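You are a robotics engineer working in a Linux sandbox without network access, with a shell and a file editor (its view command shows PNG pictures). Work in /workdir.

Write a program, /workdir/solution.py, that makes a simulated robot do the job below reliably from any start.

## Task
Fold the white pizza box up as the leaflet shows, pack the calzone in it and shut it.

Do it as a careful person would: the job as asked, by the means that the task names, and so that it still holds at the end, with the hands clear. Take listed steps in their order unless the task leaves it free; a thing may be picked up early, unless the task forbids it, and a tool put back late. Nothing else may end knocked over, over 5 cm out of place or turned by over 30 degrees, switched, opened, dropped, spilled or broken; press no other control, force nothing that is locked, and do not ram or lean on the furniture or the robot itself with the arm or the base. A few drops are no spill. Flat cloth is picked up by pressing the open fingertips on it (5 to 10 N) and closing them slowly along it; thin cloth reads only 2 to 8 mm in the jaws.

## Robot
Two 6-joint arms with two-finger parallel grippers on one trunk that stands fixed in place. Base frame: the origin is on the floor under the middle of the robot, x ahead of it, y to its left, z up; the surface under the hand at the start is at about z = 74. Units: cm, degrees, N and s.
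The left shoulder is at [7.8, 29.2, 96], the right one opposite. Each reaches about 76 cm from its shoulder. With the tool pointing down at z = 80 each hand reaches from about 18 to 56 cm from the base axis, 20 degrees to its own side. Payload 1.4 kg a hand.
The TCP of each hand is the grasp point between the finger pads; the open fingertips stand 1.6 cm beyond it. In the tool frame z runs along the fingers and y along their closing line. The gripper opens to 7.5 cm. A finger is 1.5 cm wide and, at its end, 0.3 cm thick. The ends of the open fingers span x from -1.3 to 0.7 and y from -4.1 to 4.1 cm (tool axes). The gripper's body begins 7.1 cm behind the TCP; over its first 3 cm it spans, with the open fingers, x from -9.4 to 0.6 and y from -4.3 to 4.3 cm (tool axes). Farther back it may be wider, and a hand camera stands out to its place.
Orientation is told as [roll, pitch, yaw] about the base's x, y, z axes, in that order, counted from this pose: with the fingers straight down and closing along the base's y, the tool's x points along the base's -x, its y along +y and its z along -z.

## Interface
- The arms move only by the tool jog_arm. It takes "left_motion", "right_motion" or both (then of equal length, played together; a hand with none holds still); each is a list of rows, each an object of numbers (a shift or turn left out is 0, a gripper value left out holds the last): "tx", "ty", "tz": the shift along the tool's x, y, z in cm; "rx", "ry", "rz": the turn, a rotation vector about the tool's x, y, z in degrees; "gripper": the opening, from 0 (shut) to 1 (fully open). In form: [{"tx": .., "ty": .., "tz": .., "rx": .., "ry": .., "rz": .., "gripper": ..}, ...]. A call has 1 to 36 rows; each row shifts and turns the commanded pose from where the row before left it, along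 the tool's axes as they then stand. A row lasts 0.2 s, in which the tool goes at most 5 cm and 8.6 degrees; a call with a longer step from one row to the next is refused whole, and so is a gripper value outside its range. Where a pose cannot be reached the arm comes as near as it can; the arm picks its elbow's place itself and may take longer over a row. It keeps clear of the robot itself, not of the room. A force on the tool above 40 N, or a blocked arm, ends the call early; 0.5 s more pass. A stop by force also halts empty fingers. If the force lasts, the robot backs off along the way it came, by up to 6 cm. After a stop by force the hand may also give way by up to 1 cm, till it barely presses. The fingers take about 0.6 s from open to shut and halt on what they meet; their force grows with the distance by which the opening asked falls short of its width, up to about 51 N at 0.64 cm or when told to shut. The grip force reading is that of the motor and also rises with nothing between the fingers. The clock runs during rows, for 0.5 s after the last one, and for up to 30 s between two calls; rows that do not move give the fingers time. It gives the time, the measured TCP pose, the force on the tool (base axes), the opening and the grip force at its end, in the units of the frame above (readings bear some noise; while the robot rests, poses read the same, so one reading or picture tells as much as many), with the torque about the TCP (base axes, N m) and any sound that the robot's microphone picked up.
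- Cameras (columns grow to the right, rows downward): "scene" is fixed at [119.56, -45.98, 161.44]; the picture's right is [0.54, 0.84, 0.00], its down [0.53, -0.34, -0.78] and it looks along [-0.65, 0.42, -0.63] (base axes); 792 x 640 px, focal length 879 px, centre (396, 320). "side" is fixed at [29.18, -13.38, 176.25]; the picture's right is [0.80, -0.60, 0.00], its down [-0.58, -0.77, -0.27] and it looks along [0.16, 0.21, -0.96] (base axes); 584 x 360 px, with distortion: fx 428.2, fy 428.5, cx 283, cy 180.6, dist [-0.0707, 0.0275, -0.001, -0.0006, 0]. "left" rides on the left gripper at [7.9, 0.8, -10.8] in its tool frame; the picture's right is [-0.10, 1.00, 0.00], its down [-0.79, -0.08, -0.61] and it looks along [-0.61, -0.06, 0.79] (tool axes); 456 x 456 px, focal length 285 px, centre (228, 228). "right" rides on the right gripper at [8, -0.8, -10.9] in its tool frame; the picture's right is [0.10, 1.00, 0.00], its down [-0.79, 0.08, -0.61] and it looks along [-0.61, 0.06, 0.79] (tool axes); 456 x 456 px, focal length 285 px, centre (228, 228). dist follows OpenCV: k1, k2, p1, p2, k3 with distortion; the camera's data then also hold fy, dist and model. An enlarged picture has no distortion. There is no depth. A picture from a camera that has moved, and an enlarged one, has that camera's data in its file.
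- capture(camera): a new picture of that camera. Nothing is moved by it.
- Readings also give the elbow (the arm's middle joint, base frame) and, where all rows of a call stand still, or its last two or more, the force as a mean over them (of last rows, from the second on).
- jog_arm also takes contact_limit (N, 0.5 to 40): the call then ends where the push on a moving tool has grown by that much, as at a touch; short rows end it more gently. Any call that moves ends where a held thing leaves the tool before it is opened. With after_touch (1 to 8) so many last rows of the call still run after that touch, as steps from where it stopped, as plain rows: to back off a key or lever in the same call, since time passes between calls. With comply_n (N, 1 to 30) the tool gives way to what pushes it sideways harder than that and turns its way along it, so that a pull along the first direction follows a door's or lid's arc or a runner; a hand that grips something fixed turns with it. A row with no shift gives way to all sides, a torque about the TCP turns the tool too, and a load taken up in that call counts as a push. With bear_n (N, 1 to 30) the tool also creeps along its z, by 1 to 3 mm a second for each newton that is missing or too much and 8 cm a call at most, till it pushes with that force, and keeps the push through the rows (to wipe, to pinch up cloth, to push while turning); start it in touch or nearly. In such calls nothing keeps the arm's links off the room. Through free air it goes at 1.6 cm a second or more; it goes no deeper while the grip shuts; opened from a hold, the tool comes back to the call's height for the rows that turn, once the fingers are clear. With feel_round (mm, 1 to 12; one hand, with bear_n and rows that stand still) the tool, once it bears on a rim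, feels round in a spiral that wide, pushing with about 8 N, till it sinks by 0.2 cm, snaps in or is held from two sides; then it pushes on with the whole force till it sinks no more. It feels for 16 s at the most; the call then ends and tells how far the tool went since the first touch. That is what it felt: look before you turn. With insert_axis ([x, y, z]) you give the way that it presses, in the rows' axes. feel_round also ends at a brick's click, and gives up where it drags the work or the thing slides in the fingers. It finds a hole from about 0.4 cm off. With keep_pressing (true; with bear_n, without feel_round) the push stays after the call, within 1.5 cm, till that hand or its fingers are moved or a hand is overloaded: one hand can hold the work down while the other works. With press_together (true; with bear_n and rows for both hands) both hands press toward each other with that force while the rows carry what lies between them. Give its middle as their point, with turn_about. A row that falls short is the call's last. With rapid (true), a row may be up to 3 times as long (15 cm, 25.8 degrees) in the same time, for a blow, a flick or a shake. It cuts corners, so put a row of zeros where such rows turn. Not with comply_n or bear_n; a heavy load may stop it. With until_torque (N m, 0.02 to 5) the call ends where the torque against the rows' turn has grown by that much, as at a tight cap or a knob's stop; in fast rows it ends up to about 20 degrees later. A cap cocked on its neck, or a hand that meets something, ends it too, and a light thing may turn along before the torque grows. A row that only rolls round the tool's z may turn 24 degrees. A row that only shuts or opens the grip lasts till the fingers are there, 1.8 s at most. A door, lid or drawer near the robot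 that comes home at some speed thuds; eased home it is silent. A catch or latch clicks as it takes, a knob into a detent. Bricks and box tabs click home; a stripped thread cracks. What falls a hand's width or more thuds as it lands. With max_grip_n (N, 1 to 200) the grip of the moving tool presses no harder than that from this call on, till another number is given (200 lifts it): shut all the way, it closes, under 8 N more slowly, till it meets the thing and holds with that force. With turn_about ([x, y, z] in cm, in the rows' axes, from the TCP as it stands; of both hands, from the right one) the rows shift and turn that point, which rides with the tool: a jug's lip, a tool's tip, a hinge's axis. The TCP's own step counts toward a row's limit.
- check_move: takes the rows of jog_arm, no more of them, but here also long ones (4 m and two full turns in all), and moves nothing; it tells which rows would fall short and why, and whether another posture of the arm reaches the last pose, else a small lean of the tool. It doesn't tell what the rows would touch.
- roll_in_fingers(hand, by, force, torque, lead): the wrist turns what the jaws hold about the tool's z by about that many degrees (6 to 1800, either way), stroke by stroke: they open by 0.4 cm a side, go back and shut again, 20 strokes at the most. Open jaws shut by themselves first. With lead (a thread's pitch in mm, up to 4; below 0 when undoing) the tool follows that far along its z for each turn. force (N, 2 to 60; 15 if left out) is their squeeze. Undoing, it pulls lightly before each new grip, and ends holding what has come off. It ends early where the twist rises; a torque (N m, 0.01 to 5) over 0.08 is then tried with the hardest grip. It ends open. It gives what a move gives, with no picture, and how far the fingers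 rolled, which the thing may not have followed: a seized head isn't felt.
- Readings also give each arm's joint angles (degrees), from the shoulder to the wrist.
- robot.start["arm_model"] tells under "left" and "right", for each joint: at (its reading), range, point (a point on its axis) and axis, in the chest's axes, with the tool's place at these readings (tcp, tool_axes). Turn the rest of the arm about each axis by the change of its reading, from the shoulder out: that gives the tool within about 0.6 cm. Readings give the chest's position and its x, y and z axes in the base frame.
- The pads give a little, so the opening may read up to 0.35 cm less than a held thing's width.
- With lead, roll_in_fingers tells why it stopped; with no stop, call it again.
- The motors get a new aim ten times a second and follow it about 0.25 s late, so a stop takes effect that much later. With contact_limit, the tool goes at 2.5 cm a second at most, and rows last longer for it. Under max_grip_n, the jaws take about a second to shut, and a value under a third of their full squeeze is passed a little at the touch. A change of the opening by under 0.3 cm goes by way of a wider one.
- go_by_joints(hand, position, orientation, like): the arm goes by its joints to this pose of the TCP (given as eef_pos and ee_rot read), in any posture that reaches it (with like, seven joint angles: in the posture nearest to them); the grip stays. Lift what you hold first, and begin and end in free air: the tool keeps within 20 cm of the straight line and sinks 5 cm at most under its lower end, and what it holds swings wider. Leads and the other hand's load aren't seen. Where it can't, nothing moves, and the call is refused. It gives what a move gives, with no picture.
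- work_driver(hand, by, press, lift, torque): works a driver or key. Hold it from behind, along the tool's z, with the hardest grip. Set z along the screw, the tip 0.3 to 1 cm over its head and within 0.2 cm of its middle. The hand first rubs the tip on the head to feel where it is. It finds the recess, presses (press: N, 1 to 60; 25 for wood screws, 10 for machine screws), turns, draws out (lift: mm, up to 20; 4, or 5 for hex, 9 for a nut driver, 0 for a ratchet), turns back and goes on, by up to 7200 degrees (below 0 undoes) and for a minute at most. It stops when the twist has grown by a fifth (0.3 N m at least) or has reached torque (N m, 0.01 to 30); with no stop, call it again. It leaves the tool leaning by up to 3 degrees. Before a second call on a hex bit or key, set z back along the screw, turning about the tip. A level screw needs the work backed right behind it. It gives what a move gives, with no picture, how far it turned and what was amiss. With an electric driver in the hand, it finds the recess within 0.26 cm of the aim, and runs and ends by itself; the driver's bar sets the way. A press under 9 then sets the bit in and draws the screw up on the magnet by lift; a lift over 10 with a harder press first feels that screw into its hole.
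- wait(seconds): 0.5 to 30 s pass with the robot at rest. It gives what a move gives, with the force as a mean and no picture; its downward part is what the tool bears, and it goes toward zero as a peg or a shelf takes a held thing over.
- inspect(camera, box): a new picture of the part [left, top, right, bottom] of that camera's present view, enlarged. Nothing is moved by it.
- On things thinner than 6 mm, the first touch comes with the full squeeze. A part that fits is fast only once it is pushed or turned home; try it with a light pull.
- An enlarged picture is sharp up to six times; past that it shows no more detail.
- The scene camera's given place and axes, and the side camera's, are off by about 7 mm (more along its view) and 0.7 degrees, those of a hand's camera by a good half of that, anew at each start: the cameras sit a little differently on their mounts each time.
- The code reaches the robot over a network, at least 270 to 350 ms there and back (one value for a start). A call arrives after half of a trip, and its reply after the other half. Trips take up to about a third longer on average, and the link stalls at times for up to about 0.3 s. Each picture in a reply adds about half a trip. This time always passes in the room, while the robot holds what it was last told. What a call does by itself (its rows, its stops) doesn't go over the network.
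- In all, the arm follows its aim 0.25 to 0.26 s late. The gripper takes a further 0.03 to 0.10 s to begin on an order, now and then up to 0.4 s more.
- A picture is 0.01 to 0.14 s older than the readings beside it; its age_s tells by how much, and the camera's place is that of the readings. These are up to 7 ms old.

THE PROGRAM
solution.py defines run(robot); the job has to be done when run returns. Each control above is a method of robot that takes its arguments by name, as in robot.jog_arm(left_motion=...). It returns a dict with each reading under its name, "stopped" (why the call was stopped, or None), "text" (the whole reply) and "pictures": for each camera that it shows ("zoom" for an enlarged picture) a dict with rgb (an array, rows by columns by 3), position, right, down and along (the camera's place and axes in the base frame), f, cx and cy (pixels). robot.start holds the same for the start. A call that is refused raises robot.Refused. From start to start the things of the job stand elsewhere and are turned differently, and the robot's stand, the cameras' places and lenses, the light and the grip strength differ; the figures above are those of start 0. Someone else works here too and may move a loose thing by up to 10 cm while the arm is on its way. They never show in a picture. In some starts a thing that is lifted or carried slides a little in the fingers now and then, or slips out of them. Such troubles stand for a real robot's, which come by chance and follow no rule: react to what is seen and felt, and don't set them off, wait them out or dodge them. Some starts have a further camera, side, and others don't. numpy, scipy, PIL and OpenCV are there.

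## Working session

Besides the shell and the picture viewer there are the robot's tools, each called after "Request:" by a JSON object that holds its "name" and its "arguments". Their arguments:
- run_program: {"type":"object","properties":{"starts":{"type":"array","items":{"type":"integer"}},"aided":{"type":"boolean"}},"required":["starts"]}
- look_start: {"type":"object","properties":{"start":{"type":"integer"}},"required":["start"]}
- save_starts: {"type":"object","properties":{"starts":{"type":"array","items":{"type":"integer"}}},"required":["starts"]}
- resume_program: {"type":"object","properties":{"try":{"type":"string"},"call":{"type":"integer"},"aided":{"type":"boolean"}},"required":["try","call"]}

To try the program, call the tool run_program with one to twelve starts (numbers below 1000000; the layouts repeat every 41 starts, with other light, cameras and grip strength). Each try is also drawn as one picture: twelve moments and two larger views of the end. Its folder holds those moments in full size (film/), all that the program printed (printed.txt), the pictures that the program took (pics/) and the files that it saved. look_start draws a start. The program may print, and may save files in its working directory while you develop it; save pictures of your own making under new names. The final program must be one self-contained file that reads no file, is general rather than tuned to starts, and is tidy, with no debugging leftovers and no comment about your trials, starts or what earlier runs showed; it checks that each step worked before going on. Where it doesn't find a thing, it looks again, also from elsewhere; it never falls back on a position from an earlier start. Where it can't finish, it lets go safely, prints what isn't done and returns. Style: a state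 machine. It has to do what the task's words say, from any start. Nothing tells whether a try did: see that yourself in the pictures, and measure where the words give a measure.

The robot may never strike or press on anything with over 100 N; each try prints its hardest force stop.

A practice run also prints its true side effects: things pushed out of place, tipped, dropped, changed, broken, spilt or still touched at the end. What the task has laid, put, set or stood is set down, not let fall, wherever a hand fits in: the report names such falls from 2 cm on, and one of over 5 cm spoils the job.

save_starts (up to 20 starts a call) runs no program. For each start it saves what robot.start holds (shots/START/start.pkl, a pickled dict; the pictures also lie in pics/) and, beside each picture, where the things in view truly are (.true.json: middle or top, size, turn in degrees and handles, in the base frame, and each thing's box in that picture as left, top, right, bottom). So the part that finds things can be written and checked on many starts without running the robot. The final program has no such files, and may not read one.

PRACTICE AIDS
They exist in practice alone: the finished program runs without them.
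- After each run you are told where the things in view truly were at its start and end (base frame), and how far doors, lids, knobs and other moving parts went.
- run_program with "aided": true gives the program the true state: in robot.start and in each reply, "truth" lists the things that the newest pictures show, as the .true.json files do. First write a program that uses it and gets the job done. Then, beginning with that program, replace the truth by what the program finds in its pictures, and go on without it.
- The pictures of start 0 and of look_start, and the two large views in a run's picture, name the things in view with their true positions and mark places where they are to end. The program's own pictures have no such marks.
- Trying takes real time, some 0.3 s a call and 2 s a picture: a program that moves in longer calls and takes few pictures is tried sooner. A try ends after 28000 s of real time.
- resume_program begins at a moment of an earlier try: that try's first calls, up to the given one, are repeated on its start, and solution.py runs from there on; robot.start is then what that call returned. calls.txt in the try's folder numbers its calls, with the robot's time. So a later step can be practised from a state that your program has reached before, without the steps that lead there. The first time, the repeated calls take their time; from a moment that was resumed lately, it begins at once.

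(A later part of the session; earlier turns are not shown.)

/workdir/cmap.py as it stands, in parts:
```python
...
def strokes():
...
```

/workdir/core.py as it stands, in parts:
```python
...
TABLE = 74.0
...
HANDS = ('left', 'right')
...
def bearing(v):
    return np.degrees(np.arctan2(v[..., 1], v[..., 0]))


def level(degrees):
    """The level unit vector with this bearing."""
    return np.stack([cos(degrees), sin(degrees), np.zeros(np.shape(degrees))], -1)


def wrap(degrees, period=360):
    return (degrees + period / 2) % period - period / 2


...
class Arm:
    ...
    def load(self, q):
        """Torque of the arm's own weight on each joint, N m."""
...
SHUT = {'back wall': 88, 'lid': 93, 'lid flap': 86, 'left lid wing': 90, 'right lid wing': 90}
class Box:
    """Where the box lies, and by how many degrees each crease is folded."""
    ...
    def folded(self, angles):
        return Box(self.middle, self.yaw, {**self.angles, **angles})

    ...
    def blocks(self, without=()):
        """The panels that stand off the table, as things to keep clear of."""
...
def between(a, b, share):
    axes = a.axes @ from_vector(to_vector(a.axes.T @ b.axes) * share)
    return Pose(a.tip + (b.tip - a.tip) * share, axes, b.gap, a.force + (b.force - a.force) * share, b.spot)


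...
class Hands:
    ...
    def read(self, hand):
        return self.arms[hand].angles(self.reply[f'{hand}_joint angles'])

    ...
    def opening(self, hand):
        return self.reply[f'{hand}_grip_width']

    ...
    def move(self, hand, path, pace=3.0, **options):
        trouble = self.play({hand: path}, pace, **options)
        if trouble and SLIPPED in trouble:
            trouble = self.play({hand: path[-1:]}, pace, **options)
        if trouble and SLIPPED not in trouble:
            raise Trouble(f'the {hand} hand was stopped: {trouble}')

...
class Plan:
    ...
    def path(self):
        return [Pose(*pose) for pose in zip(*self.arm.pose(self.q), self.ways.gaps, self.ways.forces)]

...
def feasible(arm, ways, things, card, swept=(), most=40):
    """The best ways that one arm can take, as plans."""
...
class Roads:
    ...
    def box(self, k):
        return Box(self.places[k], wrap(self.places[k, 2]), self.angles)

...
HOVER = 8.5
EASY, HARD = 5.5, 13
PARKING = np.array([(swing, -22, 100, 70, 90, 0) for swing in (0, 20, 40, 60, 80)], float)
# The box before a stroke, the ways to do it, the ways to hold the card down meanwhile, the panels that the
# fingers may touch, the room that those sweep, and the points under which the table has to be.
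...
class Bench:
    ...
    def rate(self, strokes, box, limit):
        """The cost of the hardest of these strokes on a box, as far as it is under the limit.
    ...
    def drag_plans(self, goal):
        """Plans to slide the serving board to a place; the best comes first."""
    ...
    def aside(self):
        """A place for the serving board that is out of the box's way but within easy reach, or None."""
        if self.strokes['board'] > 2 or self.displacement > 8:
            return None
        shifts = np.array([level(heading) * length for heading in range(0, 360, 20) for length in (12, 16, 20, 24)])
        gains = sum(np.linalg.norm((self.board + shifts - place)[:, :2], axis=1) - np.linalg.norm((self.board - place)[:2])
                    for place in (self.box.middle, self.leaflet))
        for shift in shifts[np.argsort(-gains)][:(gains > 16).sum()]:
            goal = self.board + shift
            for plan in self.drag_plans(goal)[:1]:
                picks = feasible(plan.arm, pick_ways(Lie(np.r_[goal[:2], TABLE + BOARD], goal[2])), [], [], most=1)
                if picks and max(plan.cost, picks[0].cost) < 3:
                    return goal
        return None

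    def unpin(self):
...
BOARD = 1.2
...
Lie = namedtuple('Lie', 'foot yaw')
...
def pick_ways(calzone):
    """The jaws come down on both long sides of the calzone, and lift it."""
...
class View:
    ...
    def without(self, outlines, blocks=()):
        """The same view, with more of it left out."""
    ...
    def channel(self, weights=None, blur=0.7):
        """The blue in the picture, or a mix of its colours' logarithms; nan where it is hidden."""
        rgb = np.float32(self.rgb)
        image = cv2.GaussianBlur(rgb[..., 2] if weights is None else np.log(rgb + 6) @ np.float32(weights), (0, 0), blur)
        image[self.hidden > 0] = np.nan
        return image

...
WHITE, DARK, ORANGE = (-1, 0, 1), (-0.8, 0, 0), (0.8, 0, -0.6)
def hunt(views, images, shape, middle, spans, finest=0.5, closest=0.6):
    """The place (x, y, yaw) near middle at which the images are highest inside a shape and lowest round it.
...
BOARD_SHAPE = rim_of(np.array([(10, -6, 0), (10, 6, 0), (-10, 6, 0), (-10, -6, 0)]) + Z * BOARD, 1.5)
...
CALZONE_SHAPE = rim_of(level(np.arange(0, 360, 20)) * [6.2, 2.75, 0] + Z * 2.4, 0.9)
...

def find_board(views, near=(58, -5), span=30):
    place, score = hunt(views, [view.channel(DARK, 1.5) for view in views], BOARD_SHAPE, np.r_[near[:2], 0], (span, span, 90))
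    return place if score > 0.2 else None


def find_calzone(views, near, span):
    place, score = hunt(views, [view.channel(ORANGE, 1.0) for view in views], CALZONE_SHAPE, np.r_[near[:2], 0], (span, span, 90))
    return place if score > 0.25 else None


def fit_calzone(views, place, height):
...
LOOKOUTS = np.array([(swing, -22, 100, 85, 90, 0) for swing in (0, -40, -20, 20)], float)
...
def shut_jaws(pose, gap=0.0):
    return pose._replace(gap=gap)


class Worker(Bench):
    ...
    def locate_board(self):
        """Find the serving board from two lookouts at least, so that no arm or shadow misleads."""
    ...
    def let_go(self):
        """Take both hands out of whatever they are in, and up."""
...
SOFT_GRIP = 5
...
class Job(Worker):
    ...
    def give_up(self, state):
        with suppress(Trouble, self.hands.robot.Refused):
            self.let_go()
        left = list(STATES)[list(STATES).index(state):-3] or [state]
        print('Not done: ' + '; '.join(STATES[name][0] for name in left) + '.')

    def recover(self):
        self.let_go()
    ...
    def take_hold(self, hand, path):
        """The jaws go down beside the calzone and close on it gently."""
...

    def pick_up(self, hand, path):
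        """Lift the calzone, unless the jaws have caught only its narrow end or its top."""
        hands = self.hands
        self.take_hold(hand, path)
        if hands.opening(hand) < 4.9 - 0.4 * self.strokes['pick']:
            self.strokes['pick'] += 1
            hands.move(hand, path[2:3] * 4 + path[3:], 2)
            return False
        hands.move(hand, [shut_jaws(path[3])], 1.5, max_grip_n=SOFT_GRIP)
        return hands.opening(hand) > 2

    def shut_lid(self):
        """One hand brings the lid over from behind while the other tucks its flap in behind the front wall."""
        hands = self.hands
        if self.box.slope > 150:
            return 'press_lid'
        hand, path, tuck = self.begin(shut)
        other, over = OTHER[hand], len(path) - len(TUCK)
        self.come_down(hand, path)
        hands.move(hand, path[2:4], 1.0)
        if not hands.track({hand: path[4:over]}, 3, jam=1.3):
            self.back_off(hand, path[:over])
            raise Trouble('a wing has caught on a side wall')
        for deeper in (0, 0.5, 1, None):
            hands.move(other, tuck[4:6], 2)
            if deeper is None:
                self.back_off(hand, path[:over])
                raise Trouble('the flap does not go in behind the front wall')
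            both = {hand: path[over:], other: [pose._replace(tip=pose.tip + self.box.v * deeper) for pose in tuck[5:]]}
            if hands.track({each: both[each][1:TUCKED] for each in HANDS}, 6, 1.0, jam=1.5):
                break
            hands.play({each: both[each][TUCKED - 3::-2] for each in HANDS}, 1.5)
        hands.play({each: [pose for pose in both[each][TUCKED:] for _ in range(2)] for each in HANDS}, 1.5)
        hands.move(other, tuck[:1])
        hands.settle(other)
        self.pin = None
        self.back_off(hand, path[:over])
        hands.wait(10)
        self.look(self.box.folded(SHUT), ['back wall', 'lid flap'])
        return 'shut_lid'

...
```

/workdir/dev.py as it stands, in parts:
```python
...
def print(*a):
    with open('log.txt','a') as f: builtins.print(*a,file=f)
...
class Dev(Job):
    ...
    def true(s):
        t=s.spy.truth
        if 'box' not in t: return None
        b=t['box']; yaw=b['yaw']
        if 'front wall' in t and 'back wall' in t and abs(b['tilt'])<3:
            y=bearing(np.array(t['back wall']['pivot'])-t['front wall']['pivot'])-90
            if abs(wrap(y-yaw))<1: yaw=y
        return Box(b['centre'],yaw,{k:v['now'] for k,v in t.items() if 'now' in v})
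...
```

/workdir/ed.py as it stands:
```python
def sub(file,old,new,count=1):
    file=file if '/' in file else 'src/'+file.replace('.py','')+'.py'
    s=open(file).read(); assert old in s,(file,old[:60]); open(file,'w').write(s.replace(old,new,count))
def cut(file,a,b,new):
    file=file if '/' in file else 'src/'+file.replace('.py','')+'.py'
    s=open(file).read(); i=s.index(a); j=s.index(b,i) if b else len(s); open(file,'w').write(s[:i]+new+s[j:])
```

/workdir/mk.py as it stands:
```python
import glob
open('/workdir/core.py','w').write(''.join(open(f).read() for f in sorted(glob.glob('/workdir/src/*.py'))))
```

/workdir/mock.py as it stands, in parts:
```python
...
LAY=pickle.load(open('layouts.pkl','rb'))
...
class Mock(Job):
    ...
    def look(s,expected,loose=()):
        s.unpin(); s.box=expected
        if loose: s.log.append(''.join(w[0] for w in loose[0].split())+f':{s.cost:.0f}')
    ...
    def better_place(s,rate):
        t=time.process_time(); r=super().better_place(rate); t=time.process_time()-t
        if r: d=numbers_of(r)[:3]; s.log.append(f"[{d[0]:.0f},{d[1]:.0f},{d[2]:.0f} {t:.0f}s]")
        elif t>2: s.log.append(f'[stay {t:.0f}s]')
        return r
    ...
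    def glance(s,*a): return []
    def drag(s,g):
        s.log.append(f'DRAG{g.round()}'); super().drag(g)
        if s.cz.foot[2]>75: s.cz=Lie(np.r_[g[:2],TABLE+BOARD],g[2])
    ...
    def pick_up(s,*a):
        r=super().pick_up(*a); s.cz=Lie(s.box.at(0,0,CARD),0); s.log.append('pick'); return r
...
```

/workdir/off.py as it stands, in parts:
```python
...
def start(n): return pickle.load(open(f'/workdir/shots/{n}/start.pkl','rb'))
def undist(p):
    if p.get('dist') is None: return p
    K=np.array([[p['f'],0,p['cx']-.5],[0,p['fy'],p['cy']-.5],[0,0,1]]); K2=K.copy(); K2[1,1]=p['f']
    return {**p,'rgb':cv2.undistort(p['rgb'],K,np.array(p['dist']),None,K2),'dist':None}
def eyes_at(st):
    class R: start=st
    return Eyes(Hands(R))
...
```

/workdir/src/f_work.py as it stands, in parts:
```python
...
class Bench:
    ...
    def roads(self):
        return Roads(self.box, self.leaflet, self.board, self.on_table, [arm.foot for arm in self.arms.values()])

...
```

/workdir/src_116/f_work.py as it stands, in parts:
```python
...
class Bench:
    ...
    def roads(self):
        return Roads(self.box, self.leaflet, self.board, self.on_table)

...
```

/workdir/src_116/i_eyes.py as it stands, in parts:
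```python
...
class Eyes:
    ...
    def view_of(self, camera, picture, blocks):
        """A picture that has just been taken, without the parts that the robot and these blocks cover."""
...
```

View /workdir/v/b38.png

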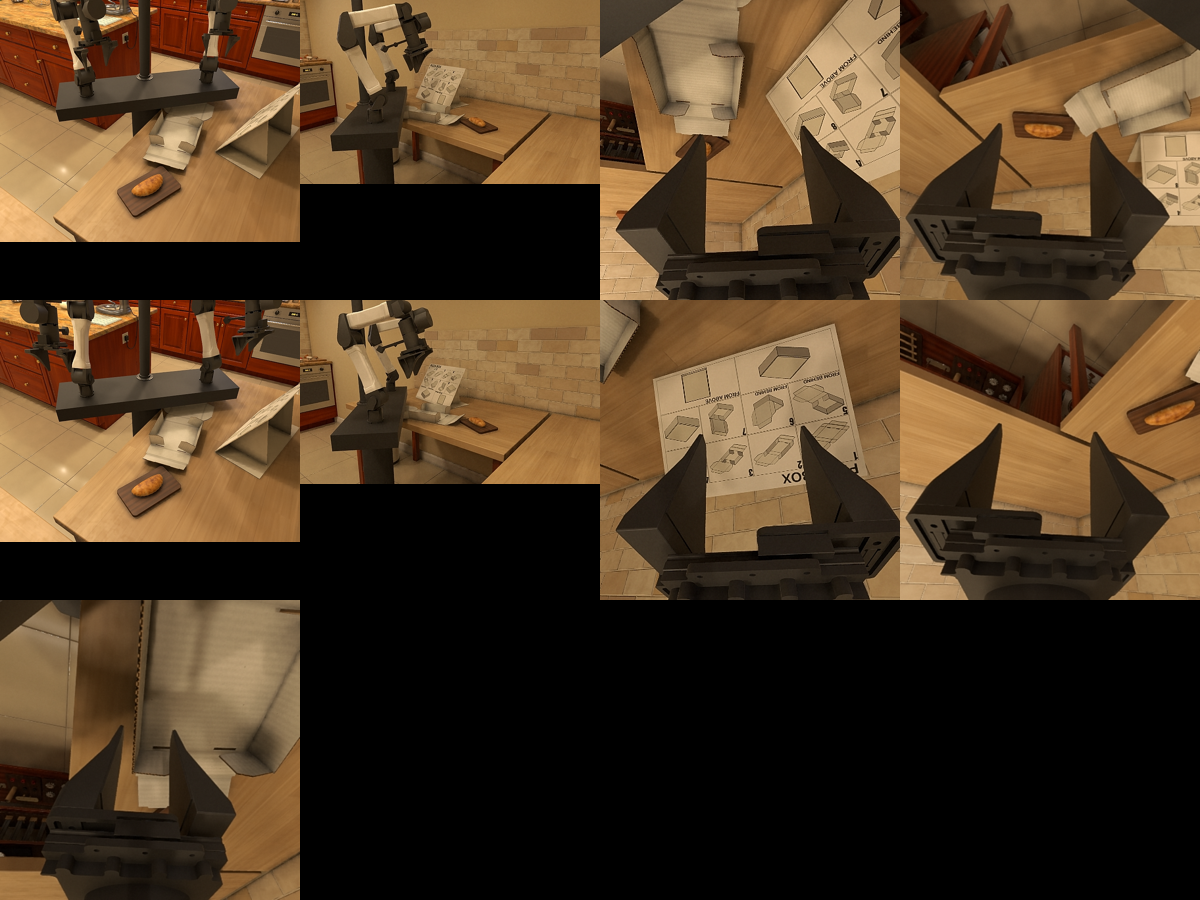

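```bash
cd /workdir; cat > u3.py <<'E'
from mock import *
import json,glob
from PIL import Image
LAY[38]=(np.array([41.4,41.7,-58]),None,(level(45),9),np.array([31.8,10.3,53]),np.array([56.2,-11.6,-68]))
m=Mock(38); e=m.eyes; m.box=m.box.folded({'inner wall':27,'left side':82,'right side':74,'left front ear':93,'right front ear':93,'right back ear':91,'left back ear':-10})
def pic(f): f='runs/116_start38/pics/'+f; return {**json.load(open(f+'.json')),'rgb':np.array(Image.open(f+'.png').convert('RGB'))}
views=[]
for post,names in ((2,['396_zoom','397_zoom','398_left','399_right']),(3,['402_zoom','403_zoom','404_left','405_right'])):
    it=iter(names); e.take=lambda c:e.view_of(c,pic(next(it)),[])
    views+=m.glance(LOOKOUTS[post])
vs=[v.without([],m.box.blocks()) for v in views]
print(hunt(vs,[v.channel(DARK,1.5) for v in vs],BOARD_SHAPE,np.r_[m.board[:2],0],(28,28,90)))
print(hunt(vs,[v.channel(DARK,1.5) for v in vs],BOARD_SHAPE,np.r_[m.board[:2],0],(4,4,90)))
for d in ([0,0,0],[1,0,0],[-1,0,0],[0,1,0],[0,-1,0],[0,0,5],[0,0,-5]):
    m.board=np.array([56.2,-11.6,-68])+d; print(d,m.aside())
m.board=np.array([56.2,-11.6,-68]); m.aside=lambda:None
for ed in (9,11,13):
  m.edge=(level(45),ed)
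  try:
    g=m.better_place(partial(m.rate,(partial(ear_sweep,name='left back ear'),))); print(ed,m.log[-1:],m.rate((partial(ear_sweep,name='left back ear'),),g,99))
  except Trouble as t: print(ed,t)
E
timeout 80 python3 u3.py; cat o1.txt; sed -n '/^def hunt/,/^def /p' src/i_eyes.py; grep -n "BOARD_SHAPE =" -B1 -A4 src/*.py
```

```text
src/h_see.py-244-
src/h_see.py:245:BOARD_SHAPE = rim_of(np.array([(10, -6, 0), (10, 6, 0), (-10, 6, 0), (-10, -6, 0)]) + Z * BOARD, 1.5)
src/h_see.py-246-LEAFLET_SHAPE = rim_of([(-21, -9.65, 0), (21, -9.65, 0), (21, 3.85, 26.5), (-21, 3.85, 26.5)], 3)
src/h_see.py-247-CALZONE_SHAPE = rim_of(level(np.arange(0, 360, 20)) * [6.2, 2.75, 0] + Z * 2.4, 0.9)
src/h_see.py-248-# The calzone is a half moon: a dome with a blunt side and a round one.
src/h_see.py-249-CALZONE_SOLID = np.array([(6.2 * cos(a) * cos(b), ((4.0 * sin(a) if a < 180 else -1.5 * abs(sin(a)) ** 0.7) - 1.4) * cos(b),
Traceback (most recent call last):
  File "/workdir/u3.py", line 12, in <module>
    print(hunt(vs,[v.channel(DARK,1.5) for v in vs],BOARD_SHAPE,np.r_[m.board[:2],0],(28,28,90)))
          ~~~~^^^^^^^^^^^^^^^^^^^^^^^^^^^^^^^^^^^^^^^^^^^^^^^^^^^^^^^^^^^^^^^^^^^^^^^^^^^^^^^^^^
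  File "/workdir/core.py", line 1620, in hunt
    scores = np.concatenate([contrast(views, images, shape, places[k:k + 1000], apart)
                             ~~~~~~~~^^^^^^^^^^^^^^^^^^^^^^^^^^^^^^^^^^^^^^^^^^^^^^^^^
  File "/workdir/core.py", line 1638, in contrast
    return (total / (count + 0.3)).mean(-1)
           ^^^^^^^^^^^^^^^^^^^^^^^^^^^^
AttributeError: 'float' object has no attribute 'mean'
```

```bash
cd /workdir; sed -i 's/m.glance(LOOKOUTS\[post\])/Worker.glance(m,LOOKOUTS[post])/' u3.py; timeout 80 python3 u3.py; cat o1.txt; sed -n '/^def hunt/,/^def silh/p' core.py | head -50
```

```text
(array([ 57.55, -13.4 , -69.38]), np.float64(0.29314184764988216))
(array([ 57.55, -13.4 , -69.38]), np.float64(0.29314184764988216))
[0, 0, 0] [ 66.2  -28.92 -68.  ]
[1, 0, 0] [ 65.2  -25.46 -68.  ]
[-1, 0, 0] [ 67.2  -32.38 -68.  ]
[0, 1, 0] [ 64.2  -24.46 -68.  ]
[0, -1, 0] [ 66.2  -29.92 -68.  ]
[0, 0, 5] [ 68.2  -32.38 -63.  ]
[0, 0, -5] [ 58.98 -27.36 -73.  ]
9 ['[40,10,53 2s]'] 7.660848444003017
11 ['[40,10,53 2s]'] 7.660848444003017
13 ['[40,10,53 2s]'] 7.660848444003017
34.5 iw:0 [51,24,37 1s] S ls:0 ls:1 [49,14,61 1s] Cl rs:0 rs:2 rs:4 [49,14,85 2s] Cl ls:2 [45,14,25 1s] Cl ls:1 [45,14,-23 2s] Cl rs:2 ls:0 rs:2 fw:1 [45,8,-11 0s] Cl lf:0 [41,-2,-7 2s] Cl lf:2 [41,18,-23 1s] Cl llw:3 [41,-2,-15 6s] Cl llw:2 [53,16,57 1s] Cl rlw:0 [61,12,77 1s] Cl rlw:1 [53,6,109 4s] Cl bw:1 pick [45,6,153 3s] Cl bw:3 bw:3 <The box is folded, the calzone is in it and the lid is shut.>
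def hunt(views, images, shape, middle, spans, finest=0.5, closest=0.6):
    """The place (x, y, yaw) near middle at which the images are highest inside a shape and lowest round it.

    The shape is the same for all views, or holds one outline for each.
    """
    radius = np.linalg.norm(shape.points[..., :2], axis=-1).max()
    step = np.array([3.6, 3.6, min(np.degrees(3.6 / radius) * 1.5, 15)])
    step /= 4 if max(spans[:2]) < 2 else 1
    counts = np.ceil(np.divide(spans, step)).astype(int)
    places = middle + np.stack(np.meshgrid(*(np.arange(-n, n + 1) for n in counts)), -1).reshape(-1, 3) * step
    around = np.array(list(itertools.product(*((-1, 0, 1) if span else (0,) for span in spans))))
    while True:
        apart = max(step[0] * 0.8, closest)
        scores = np.concatenate([contrast(views, images, shape, places[k:k + 1000], apart)
                                 for k in range(0, len(places), 1000)])
        order = np.argsort(-scores)
        if step[0] <= finest:
            return places[order[0]], scores[order[0]]
        step /= 2
        places = np.unique((places[order[:int(20 * step[0]) + 2], None] + around * step).reshape(-1, 3).round(3), axis=0)


def contrast(views, images, shape, places, apart):
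    """From 0 to 1, how well a shape at each of these places stands out in the images that show it."""
    outlines = shape.points[..., None, None, :, :] + shape.outs[..., None, None, :, :] * np.array([-apart, apart])[:, None, None]
    outlines = np.float32(outlines @ inverse(turn(Z, places[:, 2]))[:, None] + (places * [1, 1, 0] + Z * TABLE)[:, None, None])
    total, count = 0, 0
    for view, image, points in zip(views, images, np.broadcast_to(outlines, (len(views), *outlines.shape[-4:]))):
        inner, outer = np.moveaxis(view.sample(image, view.project(points)), 1, 0)
        total = total + np.nan_to_num(np.clip((inner - outer) / 0.35, -1, 1))
        count = count + np.isfinite(inner - outer)
    return (total / (count + 0.3)).mean(-1)


def silhouettes(solid, place, views):
```

```bash
cd /workdir; cat > u4.py <<'E'
exec(open('u3.py').read().split("print(hunt")[0])
im=[v.channel(DARK,1.5) for v in vs]
res=[]
for x in range(30,90,9):
  for y in range(-38,20,9):
    p,s=hunt(vs,im,BOARD_SHAPE,np.array([x,y,0.]),(3.6,3.6,90)); res.append((round(float(s),2),p.round().tolist()))
print(sorted(res,reverse=True)[:10])
t=time.time(); print(hunt(vs,[v.channel(ORANGE,1.0) for v in vs],CALZONE_SHAPE,np.array([56,-11,0.]),(28,28,90)),time.time()-t)
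E
timeout 80 python3 u4.py; cat o1.txt | tail -1; sed -n '/def see_calzone/,/def pack_plans/p;/def return_board/,/^def tour/p' src/k_job.py; tail -n 175 runs/116_start36/calls.txt | awk '$3!="inspect"{printf "%s%s ",$2,($3=="capture"?"c":"")}'; echo; for n in 330 342 329 262; do grep -A70 " PACK" runs/113_start$n/log.txt | grep -v "look\|aim" | cut -c1-110 | head -24; done
```

```text
[(0.29, [57.0, -13.0, -69.0]), (0.29, [57.0, -13.0, -69.0]), (0.26, [54.0, -14.0, -41.0]), (0.26, [54.0, -14.0, -41.0]), (0.25, [75.0, -23.0, 49.0]), (0.25, [75.0, -23.0, 49.0]), (0.24, [80.0, -32.0, 45.0]), (0.24, [78.0, -34.0, 45.0]), (0.24, [72.0, -26.0, 43.0]), (0.24, [61.0, -16.0, 19.0])]
(array([ 56. , -12.8, -67.5]), np.float64(0.4244203455549069)) 0.08961057662963867
35.5 iw:0 [51,16,29 0s] S ls:1 ls:1 [49,12,45 0s] Cl rs:1 rs:3 rs:3 [43,14,1 3s] Cl ls:2 ls:2 [43,14,-23 2s] Cl rs:2 ls:0 rs:1 [43,8,-35 1s] Cl fw:1 [43,2,-23 0s] Cl lf:1 [41,-6,-23 1s] Cl lf:2 [55,12,121 1s] Cl Cl llw:0 [49,24,153 1s] Cl llw:3 [61,14,85 1s] Cl rlw:0 [47,28,-175 2s] Cl Cl rlw:2 [45,20,169 2s] Cl bw:1 pick bw:4 bw:4 <The box is folded, the calzone is in it and the lid is shut.>
    def see_calzone(self, views, near, span):
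        """Where the calzone lies, on the board, on the table or in the box; None if these views do not show it."""
        place = find_calzone(views, near, span)
        if place is None:
            return None
        foot = np.r_[place[:2], TABLE]
        in_box = np.abs((foot - self.box.middle) @ self.box.axes).max() < 8
        height = CARD if in_box else BOARD * (block_gap(foot, board_blocks(self.board)[:1]) < 0)
        place, score = fit_calzone(views, place, height)
        return Lie(np.r_[place[:2], TABLE + height], place[2]) if score > 0.3 else None

    def locate_calzone(self):
        """Find the calzone and its board, from the lookouts if need be. Gives the calzone and the views of it."""
        for posture in (None, *LOOKOUTS[[2, 3, 0]]):
            views = self.glance(posture)
            if posture is not None:
                self.see_board(views, 14)
            calzone = self.see_calzone(views, (self.board + self.box.middle) / 2, 32)
            if calzone and (posture is not None or calzone.foot[2] > TABLE):
                return calzone, views
        raise Trouble('the calzone is not to be seen')

    def pack_plans(self, calzone, box):
    def return_board(self):
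        if self.home is None:
            return 'finish'
        self.locate_board()
        if self.displacement < 2.5 and abs(wrap(self.board[2] - self.home[2], 180)) < 12:
            return 'finish'
        self.drag(self.home)
        return 'return_board'

    def finish(self):
        for hand in HANDS:
            self.travel(hand, mirrored(PARKING[1], hand), 0)
        self.look(self.box, ['back wall'])
        return None if self.is_shut() else 'press_lid'


def tour(plans, start, count):
1501.2 1501.7 1505.5 1505.8 1506.3 1506.8 1507.2 1508.7 1510.9 1512.3 1513.7 1515.1 1516.5 1518.0 1519.4 1521.6 1524.0 1527.5 1527.8 1528.3 1528.8 1529.3 1531.8 1534.3 1534.6 1535.1 1535.5 1536.0 1540.0 1540.3 1540.8 1541.2 1541.7 1543.2 1545.4 1546.6 1547.7 1548.7 1549.7 1550.7 1551.7 1554.0 1556.5 1559.5 1559.8 1560.4 1560.8 1561.3 1563.9 1566.3 1566.6 1567.1 1567.6 1568.0 1572.1 1572.5 1572.9 1573.4 1573.8 1575.3 1577.5 1578.7 1579.7 1580.8 1581.8 1582.8 1583.8 1586.0 1588.4 1591.5 1591.8 1592.3 1592.7 1593.2 1595.8 1598.3 1598.6 1599.1 1599.5 1600.0 1603.8 1604.1 1604.5 1605.0 1605.5 1606.9 1609.1 1610.4 1611.4 1612.4 1613.4 1614.4 1615.4 1617.7 1620.2 1623.4 1623.7 1624.2 1624.7 1625.1 1627.9 1630.3 1630.7 1631.1 1631.6 1632.0 1635.9 1636.2 1636.7 1637.2 1637.6 1639.0 1641.3 1642.9 1644.1 1645.1 1646.1 1647.1 1648.1 1650.3 1652.8 1656.0 1656.3 1656.8 1657.3 1657.7 1660.3 1662.9 1663.2 1663.7 1664.1 1664.6 1668.6 1668.9 1669.4 1669.8 1670.3 1671.7 1674.0 1675.3 1676.3 1677.3 1678.3 1679.3 1680.3 1681.3 1682.4 1684.6 1687.0 1690.0 1690.4 1690.8 1691.3 1691.8 1694.3 1696.8 1697.1 1697.6 1698.0 1698.5 1702.3 1702.6 1703.1 1703.5 1704.0 1705.5 1707.7 1708.9 1709.9 1710.9 1712.0 1713.0 1714.0 1715.0 1717.2 
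#640 t1372 cpu57 PACK
   calzone (70.6 -13.8 75.2 -44.1) ([70.5, -13.7, 76.7], -47.0)
   calzone (70.6 -14.0 75.2 -46.9) ([70.5, -13.7, 76.7], -47.0)
   calzone (70.6 -14.0 75.2 -46.9) ([70.5, -13.7, 76.7], -47.0)
  !! 652 ['stopped in row 4 (right hand): the held thing left the tool; the commanded pose is now the measured
#657 t1395 cpu58 PACK
   calzone (70.3 -13.5 75.2 -41.7) ([70.2, -13.3, 76.7], -43.0)
   calzone (70.3 -13.3 75.2 -41.2) ([70.2, -13.3, 76.7], -43.0)
   calzone (70.3 -13.5 75.2 -42.2) ([70.2, -13.3, 76.7], -43.0)
  !! 669 ['stopped in row 5 (right hand): the held thing left the tool; the commanded pose is now the measured
#674 t1415 cpu59 PACK
   calzone (69.3 -13.6 75.2 -39.8) ([69.2, -13.4, 76.7], -41.0)
   calzone (69.4 -13.6 75.2 -40.8) ([69.2, -13.4, 76.7], -41.0)
   calzone (69.3 -13.6 75.2 -39.8) ([69.2, -13.4, 76.7], -41.0)
  !! 686 ['stopped in row 3 (right hand): the held thing left the tool; the commanded pose is now the measured
#691 t1435 cpu59 PACK
   calzone (69.3 -13.2 75.2 -37.5) ([69.2, -13.0, 76.7], -38.0)
   calzone (69.4 -13.2 75.2 -38.4) ([69.2, -13.0, 76.7], -38.0)
   calzone (69.3 -13.2 75.2 -37.5) ([69.2, -13.0, 76.7], -38.0)
  !! 703 ['stopped in row 4 (right hand): the held thing left the tool; the commanded pose is now the measured
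#708 t1455 cpu60 PACK
   calzone (68.8 -12.9 75.2 -36.1) ([68.8, -12.7, 76.7], -36.0)
   calzone (68.8 -12.7 75.2 -36.1) ([68.8, -12.7, 76.7], -36.0)
   calzone (68.8 -12.7 75.2 -36.1) ([68.8, -12.7, 76.7], -36.0)
#686 t1434 cpu65 PACK
   calzone (70.3 -17.2 75.2 92.8) ([70.5, -17.0, 76.7], 92.0)
   calzone (70.3 -17.2 75.2 90.9) ([70.5, -17.0, 76.7], 92.0)
   calzone (70.3 -17.1 75.2 91.9) ([70.5, -17.0, 76.7], 92.0)
  !! 699 ['stopped in row 5 (right hand): the held thing left the tool; the commanded pose is now the measured
#704 t1461 cpu66 PACK
   calzone (69.6 -17.8 75.2 87.7) ([69.9, -17.4, 76.7], 89.0)
   calzone (69.8 -17.5 75.2 88.6) ([69.9, -17.4, 76.7], 89.0)
   calzone (69.8 -17.6 75.2 87.2) ([69.9, -17.4, 76.7], 89.0)
  !! 716 ['stopped in row 5 (right hand): the held thing left the tool; the commanded pose is now the measured
#721 t1480 cpu67 PACK
   calzone (68.7 -18.2 75.2 73.1) ([69.1, -17.9, 76.7], 74.0)
   calzone (68.9 -18.0 75.2 73.6) ([69.1, -17.9, 76.7], 74.0)
   calzone (68.9 -18.0 75.2 73.6) ([69.1, -17.9, 76.7], 74.0)
  !! 733 ['stopped in row 8 (right hand): the held thing left the tool; the commanded pose is now the measured
#739 t1501 cpu68 PACK
   calzone (66.9 -18.9 75.2 71.7) ([67.1, -18.5, 76.7], 71.0)
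   calzone (66.9 -18.5 75.2 70.8) ([67.1, -18.5, 76.7], 71.0)
   calzone (66.9 -18.5 75.2 70.8) ([67.1, -18.5, 76.7], 71.0)
  !! 751 ['stopped in row 5 (right hand): the held thing left the tool; the commanded pose is now the measured
#756 t1522 cpu69 PACK
   calzone (65.9 -19.4 75.2 57.7) ([66.2, -19.0, 76.7], 56.0)
   calzone (66.0 -19.1 75.2 56.2) ([66.2, -19.0, 76.7], 56.0)
   calzone (66.0 -19.1 75.2 56.2) ([66.2, -19.0, 76.7], 56.0)
#741 t1544 cpu79 PACK
   calzone (68.7 -7.3 75.2 171.6) ([69.1, -7.4, 76.7], 170.0)
   calzone (68.7 -7.4 75.2 169.2) ([69.1, -7.4, 76.7], 170.0)
   calzone (68.7 -7.4 75.2 169.2) ([69.1, -7.4, 76.7], 170.0)
#760 t1572 cpu80 PACK
   calzone (45.0 2.9 74.3 213.8) ([45.0, 3.0, 75.8], -148.0)
#764 t1572 cpu80 SHUT_LID
#820 t1673 cpu87 SHUT_LID
#820 t1673 cpu87 PRESS_LID
#820 t1673 cpu87 RETURN_BOARD
#820 t1673 cpu87 FINISH
#826 t1682 cpu88 PRESS_LID
#841 t1707 cpu89 PRESS_LID
#841 t1707 cpu89 RETURN_BOARD
#841 t1707 cpu89 FINISH
The box is folded, the calzone is in it and the lid is shut.
END t1726 cpu92 calls 849 pics 280
#829 t1672 cpu98 PACK
   calzone (54.4 -19.9 75.2 133.6) ([54.6, -19.5, 76.7], 132.0)
   calzone (54.6 -19.7 75.2 131.2) ([54.6, -19.5, 76.7], 132.0)
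   calzone (54.5 -19.7 75.2 132.2) ([54.6, -19.5, 76.7], 132.0)
#849 t1705 cpu100 PACK
   calzone (31.1 -12.8 74.3 132.2) ([31.0, -12.5, 75.8], 132.0)
#853 t1705 cpu100 SHUT_LID
#901 t1789 cpu105 SHUT_LID
#901 t1789 cpu105 PRESS_LID
#901 t1789 cpu105 RETURN_BOARD
#901 t1789 cpu105 FINISH
The box is folded, the calzone is in it and the lid is shut.
END t1808 cpu109 calls 909 pics 301
```

```bash
cd /workdir; cat > /tmp/p.py <<'E'
from ed import *
cut('i_eyes', "def find_board(", "def find_calzone(", '''def find_board(views, near=(58, -5), span=30):
    """Dark gaps and shadows resemble the board, so places under the calzone or near the expected one are preferred."""
    images, calzone = [view.channel(DARK, 1.5) for view in views], find_calzone(views, near, span)
    searches = [(near, span, 0), (near, min(span, 7), 0.06)] + [(calzone, 2, 0.12)] * (calzone is not None)
    fits = [(*hunt(views, images, BOARD_SHAPE, np.r_[middle[:2], 0], (reach, reach, 90)), bonus) for middle, reach, bonus in searches]
    place, score, _ = max(fits, key=lambda fit: fit[1] + fit[2])
    return place if score > 0.2 else None


''')
sub('f_work', """        for shift in shifts[np.argsort(-gains)][:(gains > 16).sum()]:
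            goal = self.board + shift
            for plan in self.drag_plans(goal)[:1]:
                picks = feasible(plan.arm, pick_ways(Lie(np.r_[goal[:2], TABLE + BOARD], goal[2])), [], [], most=1)
                if picks and max(plan.cost, picks[0].cost) < 3:
                    return goal
        return None
""", """        return self.first_easy(self.board + shifts[np.argsort(-gains)][:(gains > 16).sum()], 3)

    def nearer(self, arm):
        \"\"\"A place for the serving board from which this arm takes the calzone with ease, or None.\"\"\"
        if self.strokes['nearer'] > 1:
            return None
        inward = bearing(arm.foot - self.board)
        return self.first_easy([self.board + level(inward + veer) * length
                                for length in (5, 8, 11) for veer in (0, -25, 25, -50, 50)], EASY_PICK)

    def first_easy(self, goals, limit):
        \"\"\"The first of these places that the board is easily slid to, and where picking the calzone costs under a limit.\"\"\"
        for goal in goals:
            for plan in self.drag_plans(goal)[:1]:
                picks = feasible(plan.arm, pick_ways(Lie(np.r_[goal[:2], TABLE + BOARD], goal[2])), [], [], most=1)
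                if picks and plan.cost < 3 and picks[0].cost < limit:
                    return goal
        return None
""")
sub('f_work', "EASY, HARD = 5.5, 13\n", "EASY, HARD = 5.5, 13\nEASY_PICK = 2.5\n")
E
PYTHONPATH=. python3 /tmp/p.py; python3 mk.py; cat > u5.py <<'E'
from mock import *
LAY[30]=(np.array([58,34.9,-44]),None,(level(45),14),np.array([40.9,1.7,58]),np.array([69.6,-12.2,53]))
for n in map(int,sys.argv[1:]):
    m=Mock(n); m.box=Box(np.array([36,5,0]),20).folded(SHUT); arm=m.arms['right']
    def pk(b):
        p=feasible(arm,pick_ways(Lie(np.r_[b[:2],TABLE+BOARD],b[2])),[],[],most=1)
        return p and f'c{p[0].cost:.1f}/l{np.degrees(np.arcsin(abs(p[0].path[2].axes[2,1]))):.0f}'
    inw=bearing(arm.foot-m.board); out=[]
    for L in (0,4,6,8,11):
        g=m.board+level(inw)*L; d=m.drag_plans(g) if L else []
        out.append(f'{L}:{pk(g)}'+(f' d{d[0].cost:.1f}' if d else ' -'))
    print(n,m.board.round(),*out,m.nearer(arm),sep=' | ',flush=True)
E
(timeout 60 python3 u5.py 21 24 28 5 20 29 25 >o1.txt 2>&1 &); timeout 60 python3 u5.py 2 14 30 1 22 13 3; sleep 1; cat o1.txt; sed -n '/^def drag_ways/,/^def /p' core.py
```

```text
2 | [ 70. -14. -47.] | 0:c6.9/l12 - | 4:c2.9/l6 d26.8 | 6:c2.3/l0 d26.8 | 8:c1.7/l6 d26.8 | 11:c0.9/l0 d26.8 | None
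14 | [ 70. -17.  92.] | 0:c10.0/l18 - | 4:c6.0/l12 d26.8 | 6:c4.8/l6 d26.8 | 8:c3.3/l12 d26.8 | 11:c1.8/l6 d26.8 | None
30 | [ 70. -12.  53.] | 0:c2.9/l6 - | 4:c1.3/l0 d17.3 | 6:c1.1/l0 d17.3 | 8:c0.8/l0 d17.3 | 11:c0.5/l0 d17.2 | None
1 | [ 69.  -7. 170.] | 0:c3.2/l6 - | 4:c1.2/l0 d19.9 | 6:c1.1/l0 d19.8 | 8:c0.8/l0 d19.8 | 11:c0.5/l0 d19.8 | None
22 | [  63.  -18. -144.] | 0:c0.8/l0 - | 4:c0.4/l0 - | 6:c0.3/l0 - | 8:c0.2/l0 - | 11:c0.1/l0 - | [  58.66  -14.92 -144.  ]
13 | [ 62.  -6. 107.] | 0:c5.2/l6 - | 4:c3.0/l12 d15.7 | 6:c2.1/l6 d15.7 | 8:c1.4/l6 - | 11:c0.4/l6 - | None
3 | [ 53. -13. 169.] | 0:c0.2/l0 - | 4:c0.0/l0 d2.1 | 6:c0.0/l0 - | 8:c0.0/l0 - | 11:c0.0/l0 - | [ 48.69 -14.87 169.  ]
21 | [ 67. -18. 153.] | 0:c1.3/l0 - | 4:c0.8/l0 - | 6:c0.8/l0 - | 8:c0.4/l0 - | 11:c0.3/l0 - | None
24 | [ 68. -21. 134.] | 0:c2.4/l6 - | 4:c1.5/l0 d11.5 | 6:c1.2/l6 d12.0 | 8:c0.8/l0 d12.4 | 11:c0.4/l0 d13.2 | None
28 | [ 68.   9. -39.] | 0:[] - | 4:c12.9/l24 d7.9 | 6:c9.2/l18 d7.9 | 8:c6.6/l12 d7.8 | 11:c4.1/l12 - | [ 64.8    4.69 -39.  ]
5 | [ 67. -18.  19.] | 0:c0.8/l0 - | 4:c0.5/l0 d9.2 | 6:c0.4/l0 d9.2 | 8:c0.4/l0 d9.2 | 11:c0.2/l0 d9.2 | None
20 | [ 61.   8. 164.] | 0:c4.9/l12 - | 4:c2.2/l0 - | 6:c1.7/l6 - | 8:c1.2/l0 - | 11:c0.8/l0 - | [ 60.15   3.02 164.  ]
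29 | [  62.  -11. -137.] | 0:c0.8/l0 - | 4:c0.4/l0 d3.6 | 6:c0.4/l0 d3.6 | 8:c0.2/l0 d3.6 | 11:c0.2/l0 d3.5 | [  57.93   -8.49 -137.  ]
25 | [ 62.  -5. 174.] | 0:c1.2/l0 - | 4:c0.8/l0 d5.9 | 6:c0.4/l0 - | 8:c0.4/l0 - | 11:c0.2/l0 - | None
def drag_ways(way):
    """Open fingertips press on the serving board, beside the calzone, and take it through these places."""
    x, y, heading, tilt = np.array(list(itertools.product(
        np.arange(-8, 8.1, 0.8), np.arange(-4.2, 4.3, 0.7), range(0, 360, 15), range(-40, 41, 10)))).T
    spots = np.c_[x, y, 0 * x]
    ends = spots + level(heading) * np.array([2.9, -2.9])[:, None, None]
    spare = np.minimum(((10, 6) - np.abs(ends[..., :2])).min(-1), 2.8 * (np.hypot(ends[..., 0] / 6.2, ends[..., 1] / 2.8) - 1)).min(0)
    spots, heading, tilt, spare = (part[spare > 1.5] for part in (spots, heading, tilt, spare))
    stops = np.r_[way[[0] * 3], way, way[[-1] * 2]]
    turns = turn(Z, stops[:, 2])
    axes = turns @ tool(leaning(level(heading + 90), tilt), level(heading))[:, None]
    heights = TABLE + BOARD + np.r_[HOVER, 3, [0] * (len(way) + 2), HOVER] + 0.75 * np.abs(sin(tilt))[:, None]
    tips = stops * [1, 1, 0] + apply(turns, spots[:, None]) + Z * heights[..., None]
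    forces = -Z * 12 * np.r_[0, 0, 0, [1] * len(way), 0, 0][:, None]
    ways = Ways(tips, axes, np.full(len(stops), 5.5), forces, (tilt / 35) ** 2 + np.maximum(2.3 - spare, 0))
    return clear_of(ways, [[calzone_block(Lie(np.r_[way[0, :2], TABLE + BOARD], way[0, 2]))]] * 3, 0)


def pick_ways(calzone):
```

```bash
cd /workdir; cp src_116/f_work.py src/f_work.py; cat > /tmp/p.py <<'E'
from ed import *
sub('f_work', "self.board, self.on_table)", "self.board, self.on_table, [arm.foot for arm in self.arms.values()])")
cut('k_job', "    def pick_up(self", "    def shut_lid(self", '''    def pick_up(self, hand, path):
        """Lift the calzone, unless the jaws have caught only its narrow end or its top, or slide there as it comes off."""
        hands, least = self.hands, 4.9 - 0.4 * self.strokes['pick']
        self.take_hold(hand, path)
        if hands.opening(hand) >= least:
            hands.move(hand, [shut_jaws(between(path[2], path[3], 0.18))] * 3, 1.5, max_grip_n=SOFT_GRIP)
            if hands.opening(hand) >= least - 0.2:
                hands.move(hand, [shut_jaws(path[3])], 1.5, max_grip_n=SOFT_GRIP)
                return hands.opening(hand) > 2
        if hands.opening(hand) > 2:
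            self.strokes['pick'] += 1
            hands.move(hand, [shut_jaws(path[2])], 1.5, max_grip_n=SOFT_GRIP)
            hands.move(hand, path[2:3] * 4 + path[3:], 2)
        else:
            hands.move(hand, [shut_jaws(path[3])], 2)
        return False

''')
sub('k_job', """        self.let_go()
        if self.edge:
            self.look(self.box, self.handled)
        return self.interrupted
""", """        \"\"\"Get clear and look at the box; if trouble keeps coming, at the serving board too.\"\"\"
        self.let_go()
        if self.edge:
            self.look(self.box, self.handled)
            if self.setbacks >= 3:
                with suppress(Trouble):
                    self.locate_board()
        return self.interrupted
""")
sub('k_job', """        if self.displacement < 2.5 and abs(wrap(self.board[2] - self.home[2], 180)) < 12:
            return 'finish'
        self.drag(self.home)
""", """        ease = 1 + 0.2 * min(self.strokes['home'], 3)
        if self.displacement < 2.2 * ease and abs(wrap(self.board[2] - self.home[2], 180)) < 13 * ease:
            return 'finish'
        self.strokes['home'] += 1
        self.drag(self.home)
""")
E
PYTHONPATH=. python3 /tmp/p.py; python3 mk.py; cat > u6.py <<'E'
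exec(open('u3.py').read().split("print(hunt")[0])
print('38 lookouts',find_board(vs,np.array([56,-11.6,-68]),28))
bad=0
for n in list(range(0,31,2))+[33,38]:
    st=start(n); e=eyes_at(st); v=[e.view_of(c,undist(p),[]) for c,p in st['pictures'].items() if c not in HANDS]
    t=[x for f in glob.glob(f'shots/{n}/pics/*.true.json') for d in [json.load(open(f))] for x in (d if isinstance(d,list) else d['things']) if x['name']=='calzone']
    if not t: continue
    old,s=hunt(v,[x.channel(DARK,1.5) for x in v],BOARD_SHAPE,np.array([58,-5,0.]),(30,30,90)); new=find_board(v)
    f=lambda p:None if p is None else (round(float(np.linalg.norm(p[:2]-t[0]['centre'][:2])),1),round(float(wrap(p[2]-t[0]['yaw'],180))))
    print(n,f(old),round(float(s),2),f(new),end=' | ')
E
(timeout 50 python3 mock.py 3 >o1.txt 2>&1 &); timeout 60 python3 u6.py; echo; timeout 45 python3 mock.py 18; cat o1.txt
```

```text
38 lookouts [ 57.8  -13.4  -71.25]
0 (2.1, 1) 0.42 (2.1, 1) | 2 (0.9, 0) 0.51 (0.9, 0) | 4 (1.3, 4) 0.31 (1.3, 4) | 6 (0.9, -2) 0.49 (0.9, -2) | 8 (0.5, 1) 0.61 (0.5, 1) | 10 (0.9, 2) 0.48 (0.9, 2) | 12 (1.3, -3) 0.43 (1.3, -3) | 14 (2.9, 0) 0.49 (2.9, 0) | 16 (0.4, 1) 0.64 (0.4, 1) | 18 (44.4, 77) 0.33 (44.4, 77) | 20 (0.4, -1) 0.46 (0.4, -1) | 22 (1.3, 2) 0.41 (1.3, 2) | 24 (1.5, 1) 0.55 (1.5, 1) | 26 (1.0, 1) 0.54 (1.0, 1) | 28 (0.1, 0) 0.62 (0.1, 0) | 30 (1.4, 0) 0.45 (1.4, 0) | 33 (0.9, -1) 0.47 (0.9, -1) | 38 (2.0, -1) 0.4 (2.0, -1) | 
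18 cpu 32 sim 1053 calls 427 iw:0 [43,18,-42 0s] S ls:1 ls:2 rs:4 rs:1 ls:2 rs:2 [49,18,-30 4s] Cl ls:2 [41,8,10 2s] Cl rs:2 ls:0 rs:0 [37,8,-10 1s] Cl fw:1 lf:0 [39,0,6 2s] Cl lf:1 [59,2,46 1s] Cl llw:0 llw:1 rlw:0 rlw:3 bw:5 pick [41,2,10 6s] Cl bw:3 bw:3 <DONE>
3 cpu 36 sim 1133 calls 483 iw:1 <raising the side walls: the serving board is in the way> DRAG[ 72. -29. 169.] [38,2,50 0s] S ls:1 ls:1 rs:0 [38,-4,38 1s] Cr rs:1 ls:1 rs:2 [32,-4,14 1s] Cl rs:2 [44,-18,22 5s] Cr ls:3 ls:0 rs:0 [28,-2,6 3s] Cr fw:1 [38,-12,18 1s] Cr lf:2 lf:1 [46,-20,22 0s] Cr llw:0 [50,-22,6 2s] Cr llw:1 [48,-22,26 0s] Cr rlw:0 rlw:2 bw:2 pick [32,4,10 1s] Cr bw:3 DRAG[ 53. -13. 169.] bw:3 <DONE>
```

```bash
cd /workdir; cp core.py solution.py; cp core.py sol_117.py; cp -r src src_117; python3 -c "import solution; print(solution.run)"
```

```text
<function run at 0x7efdc8a94860>
```

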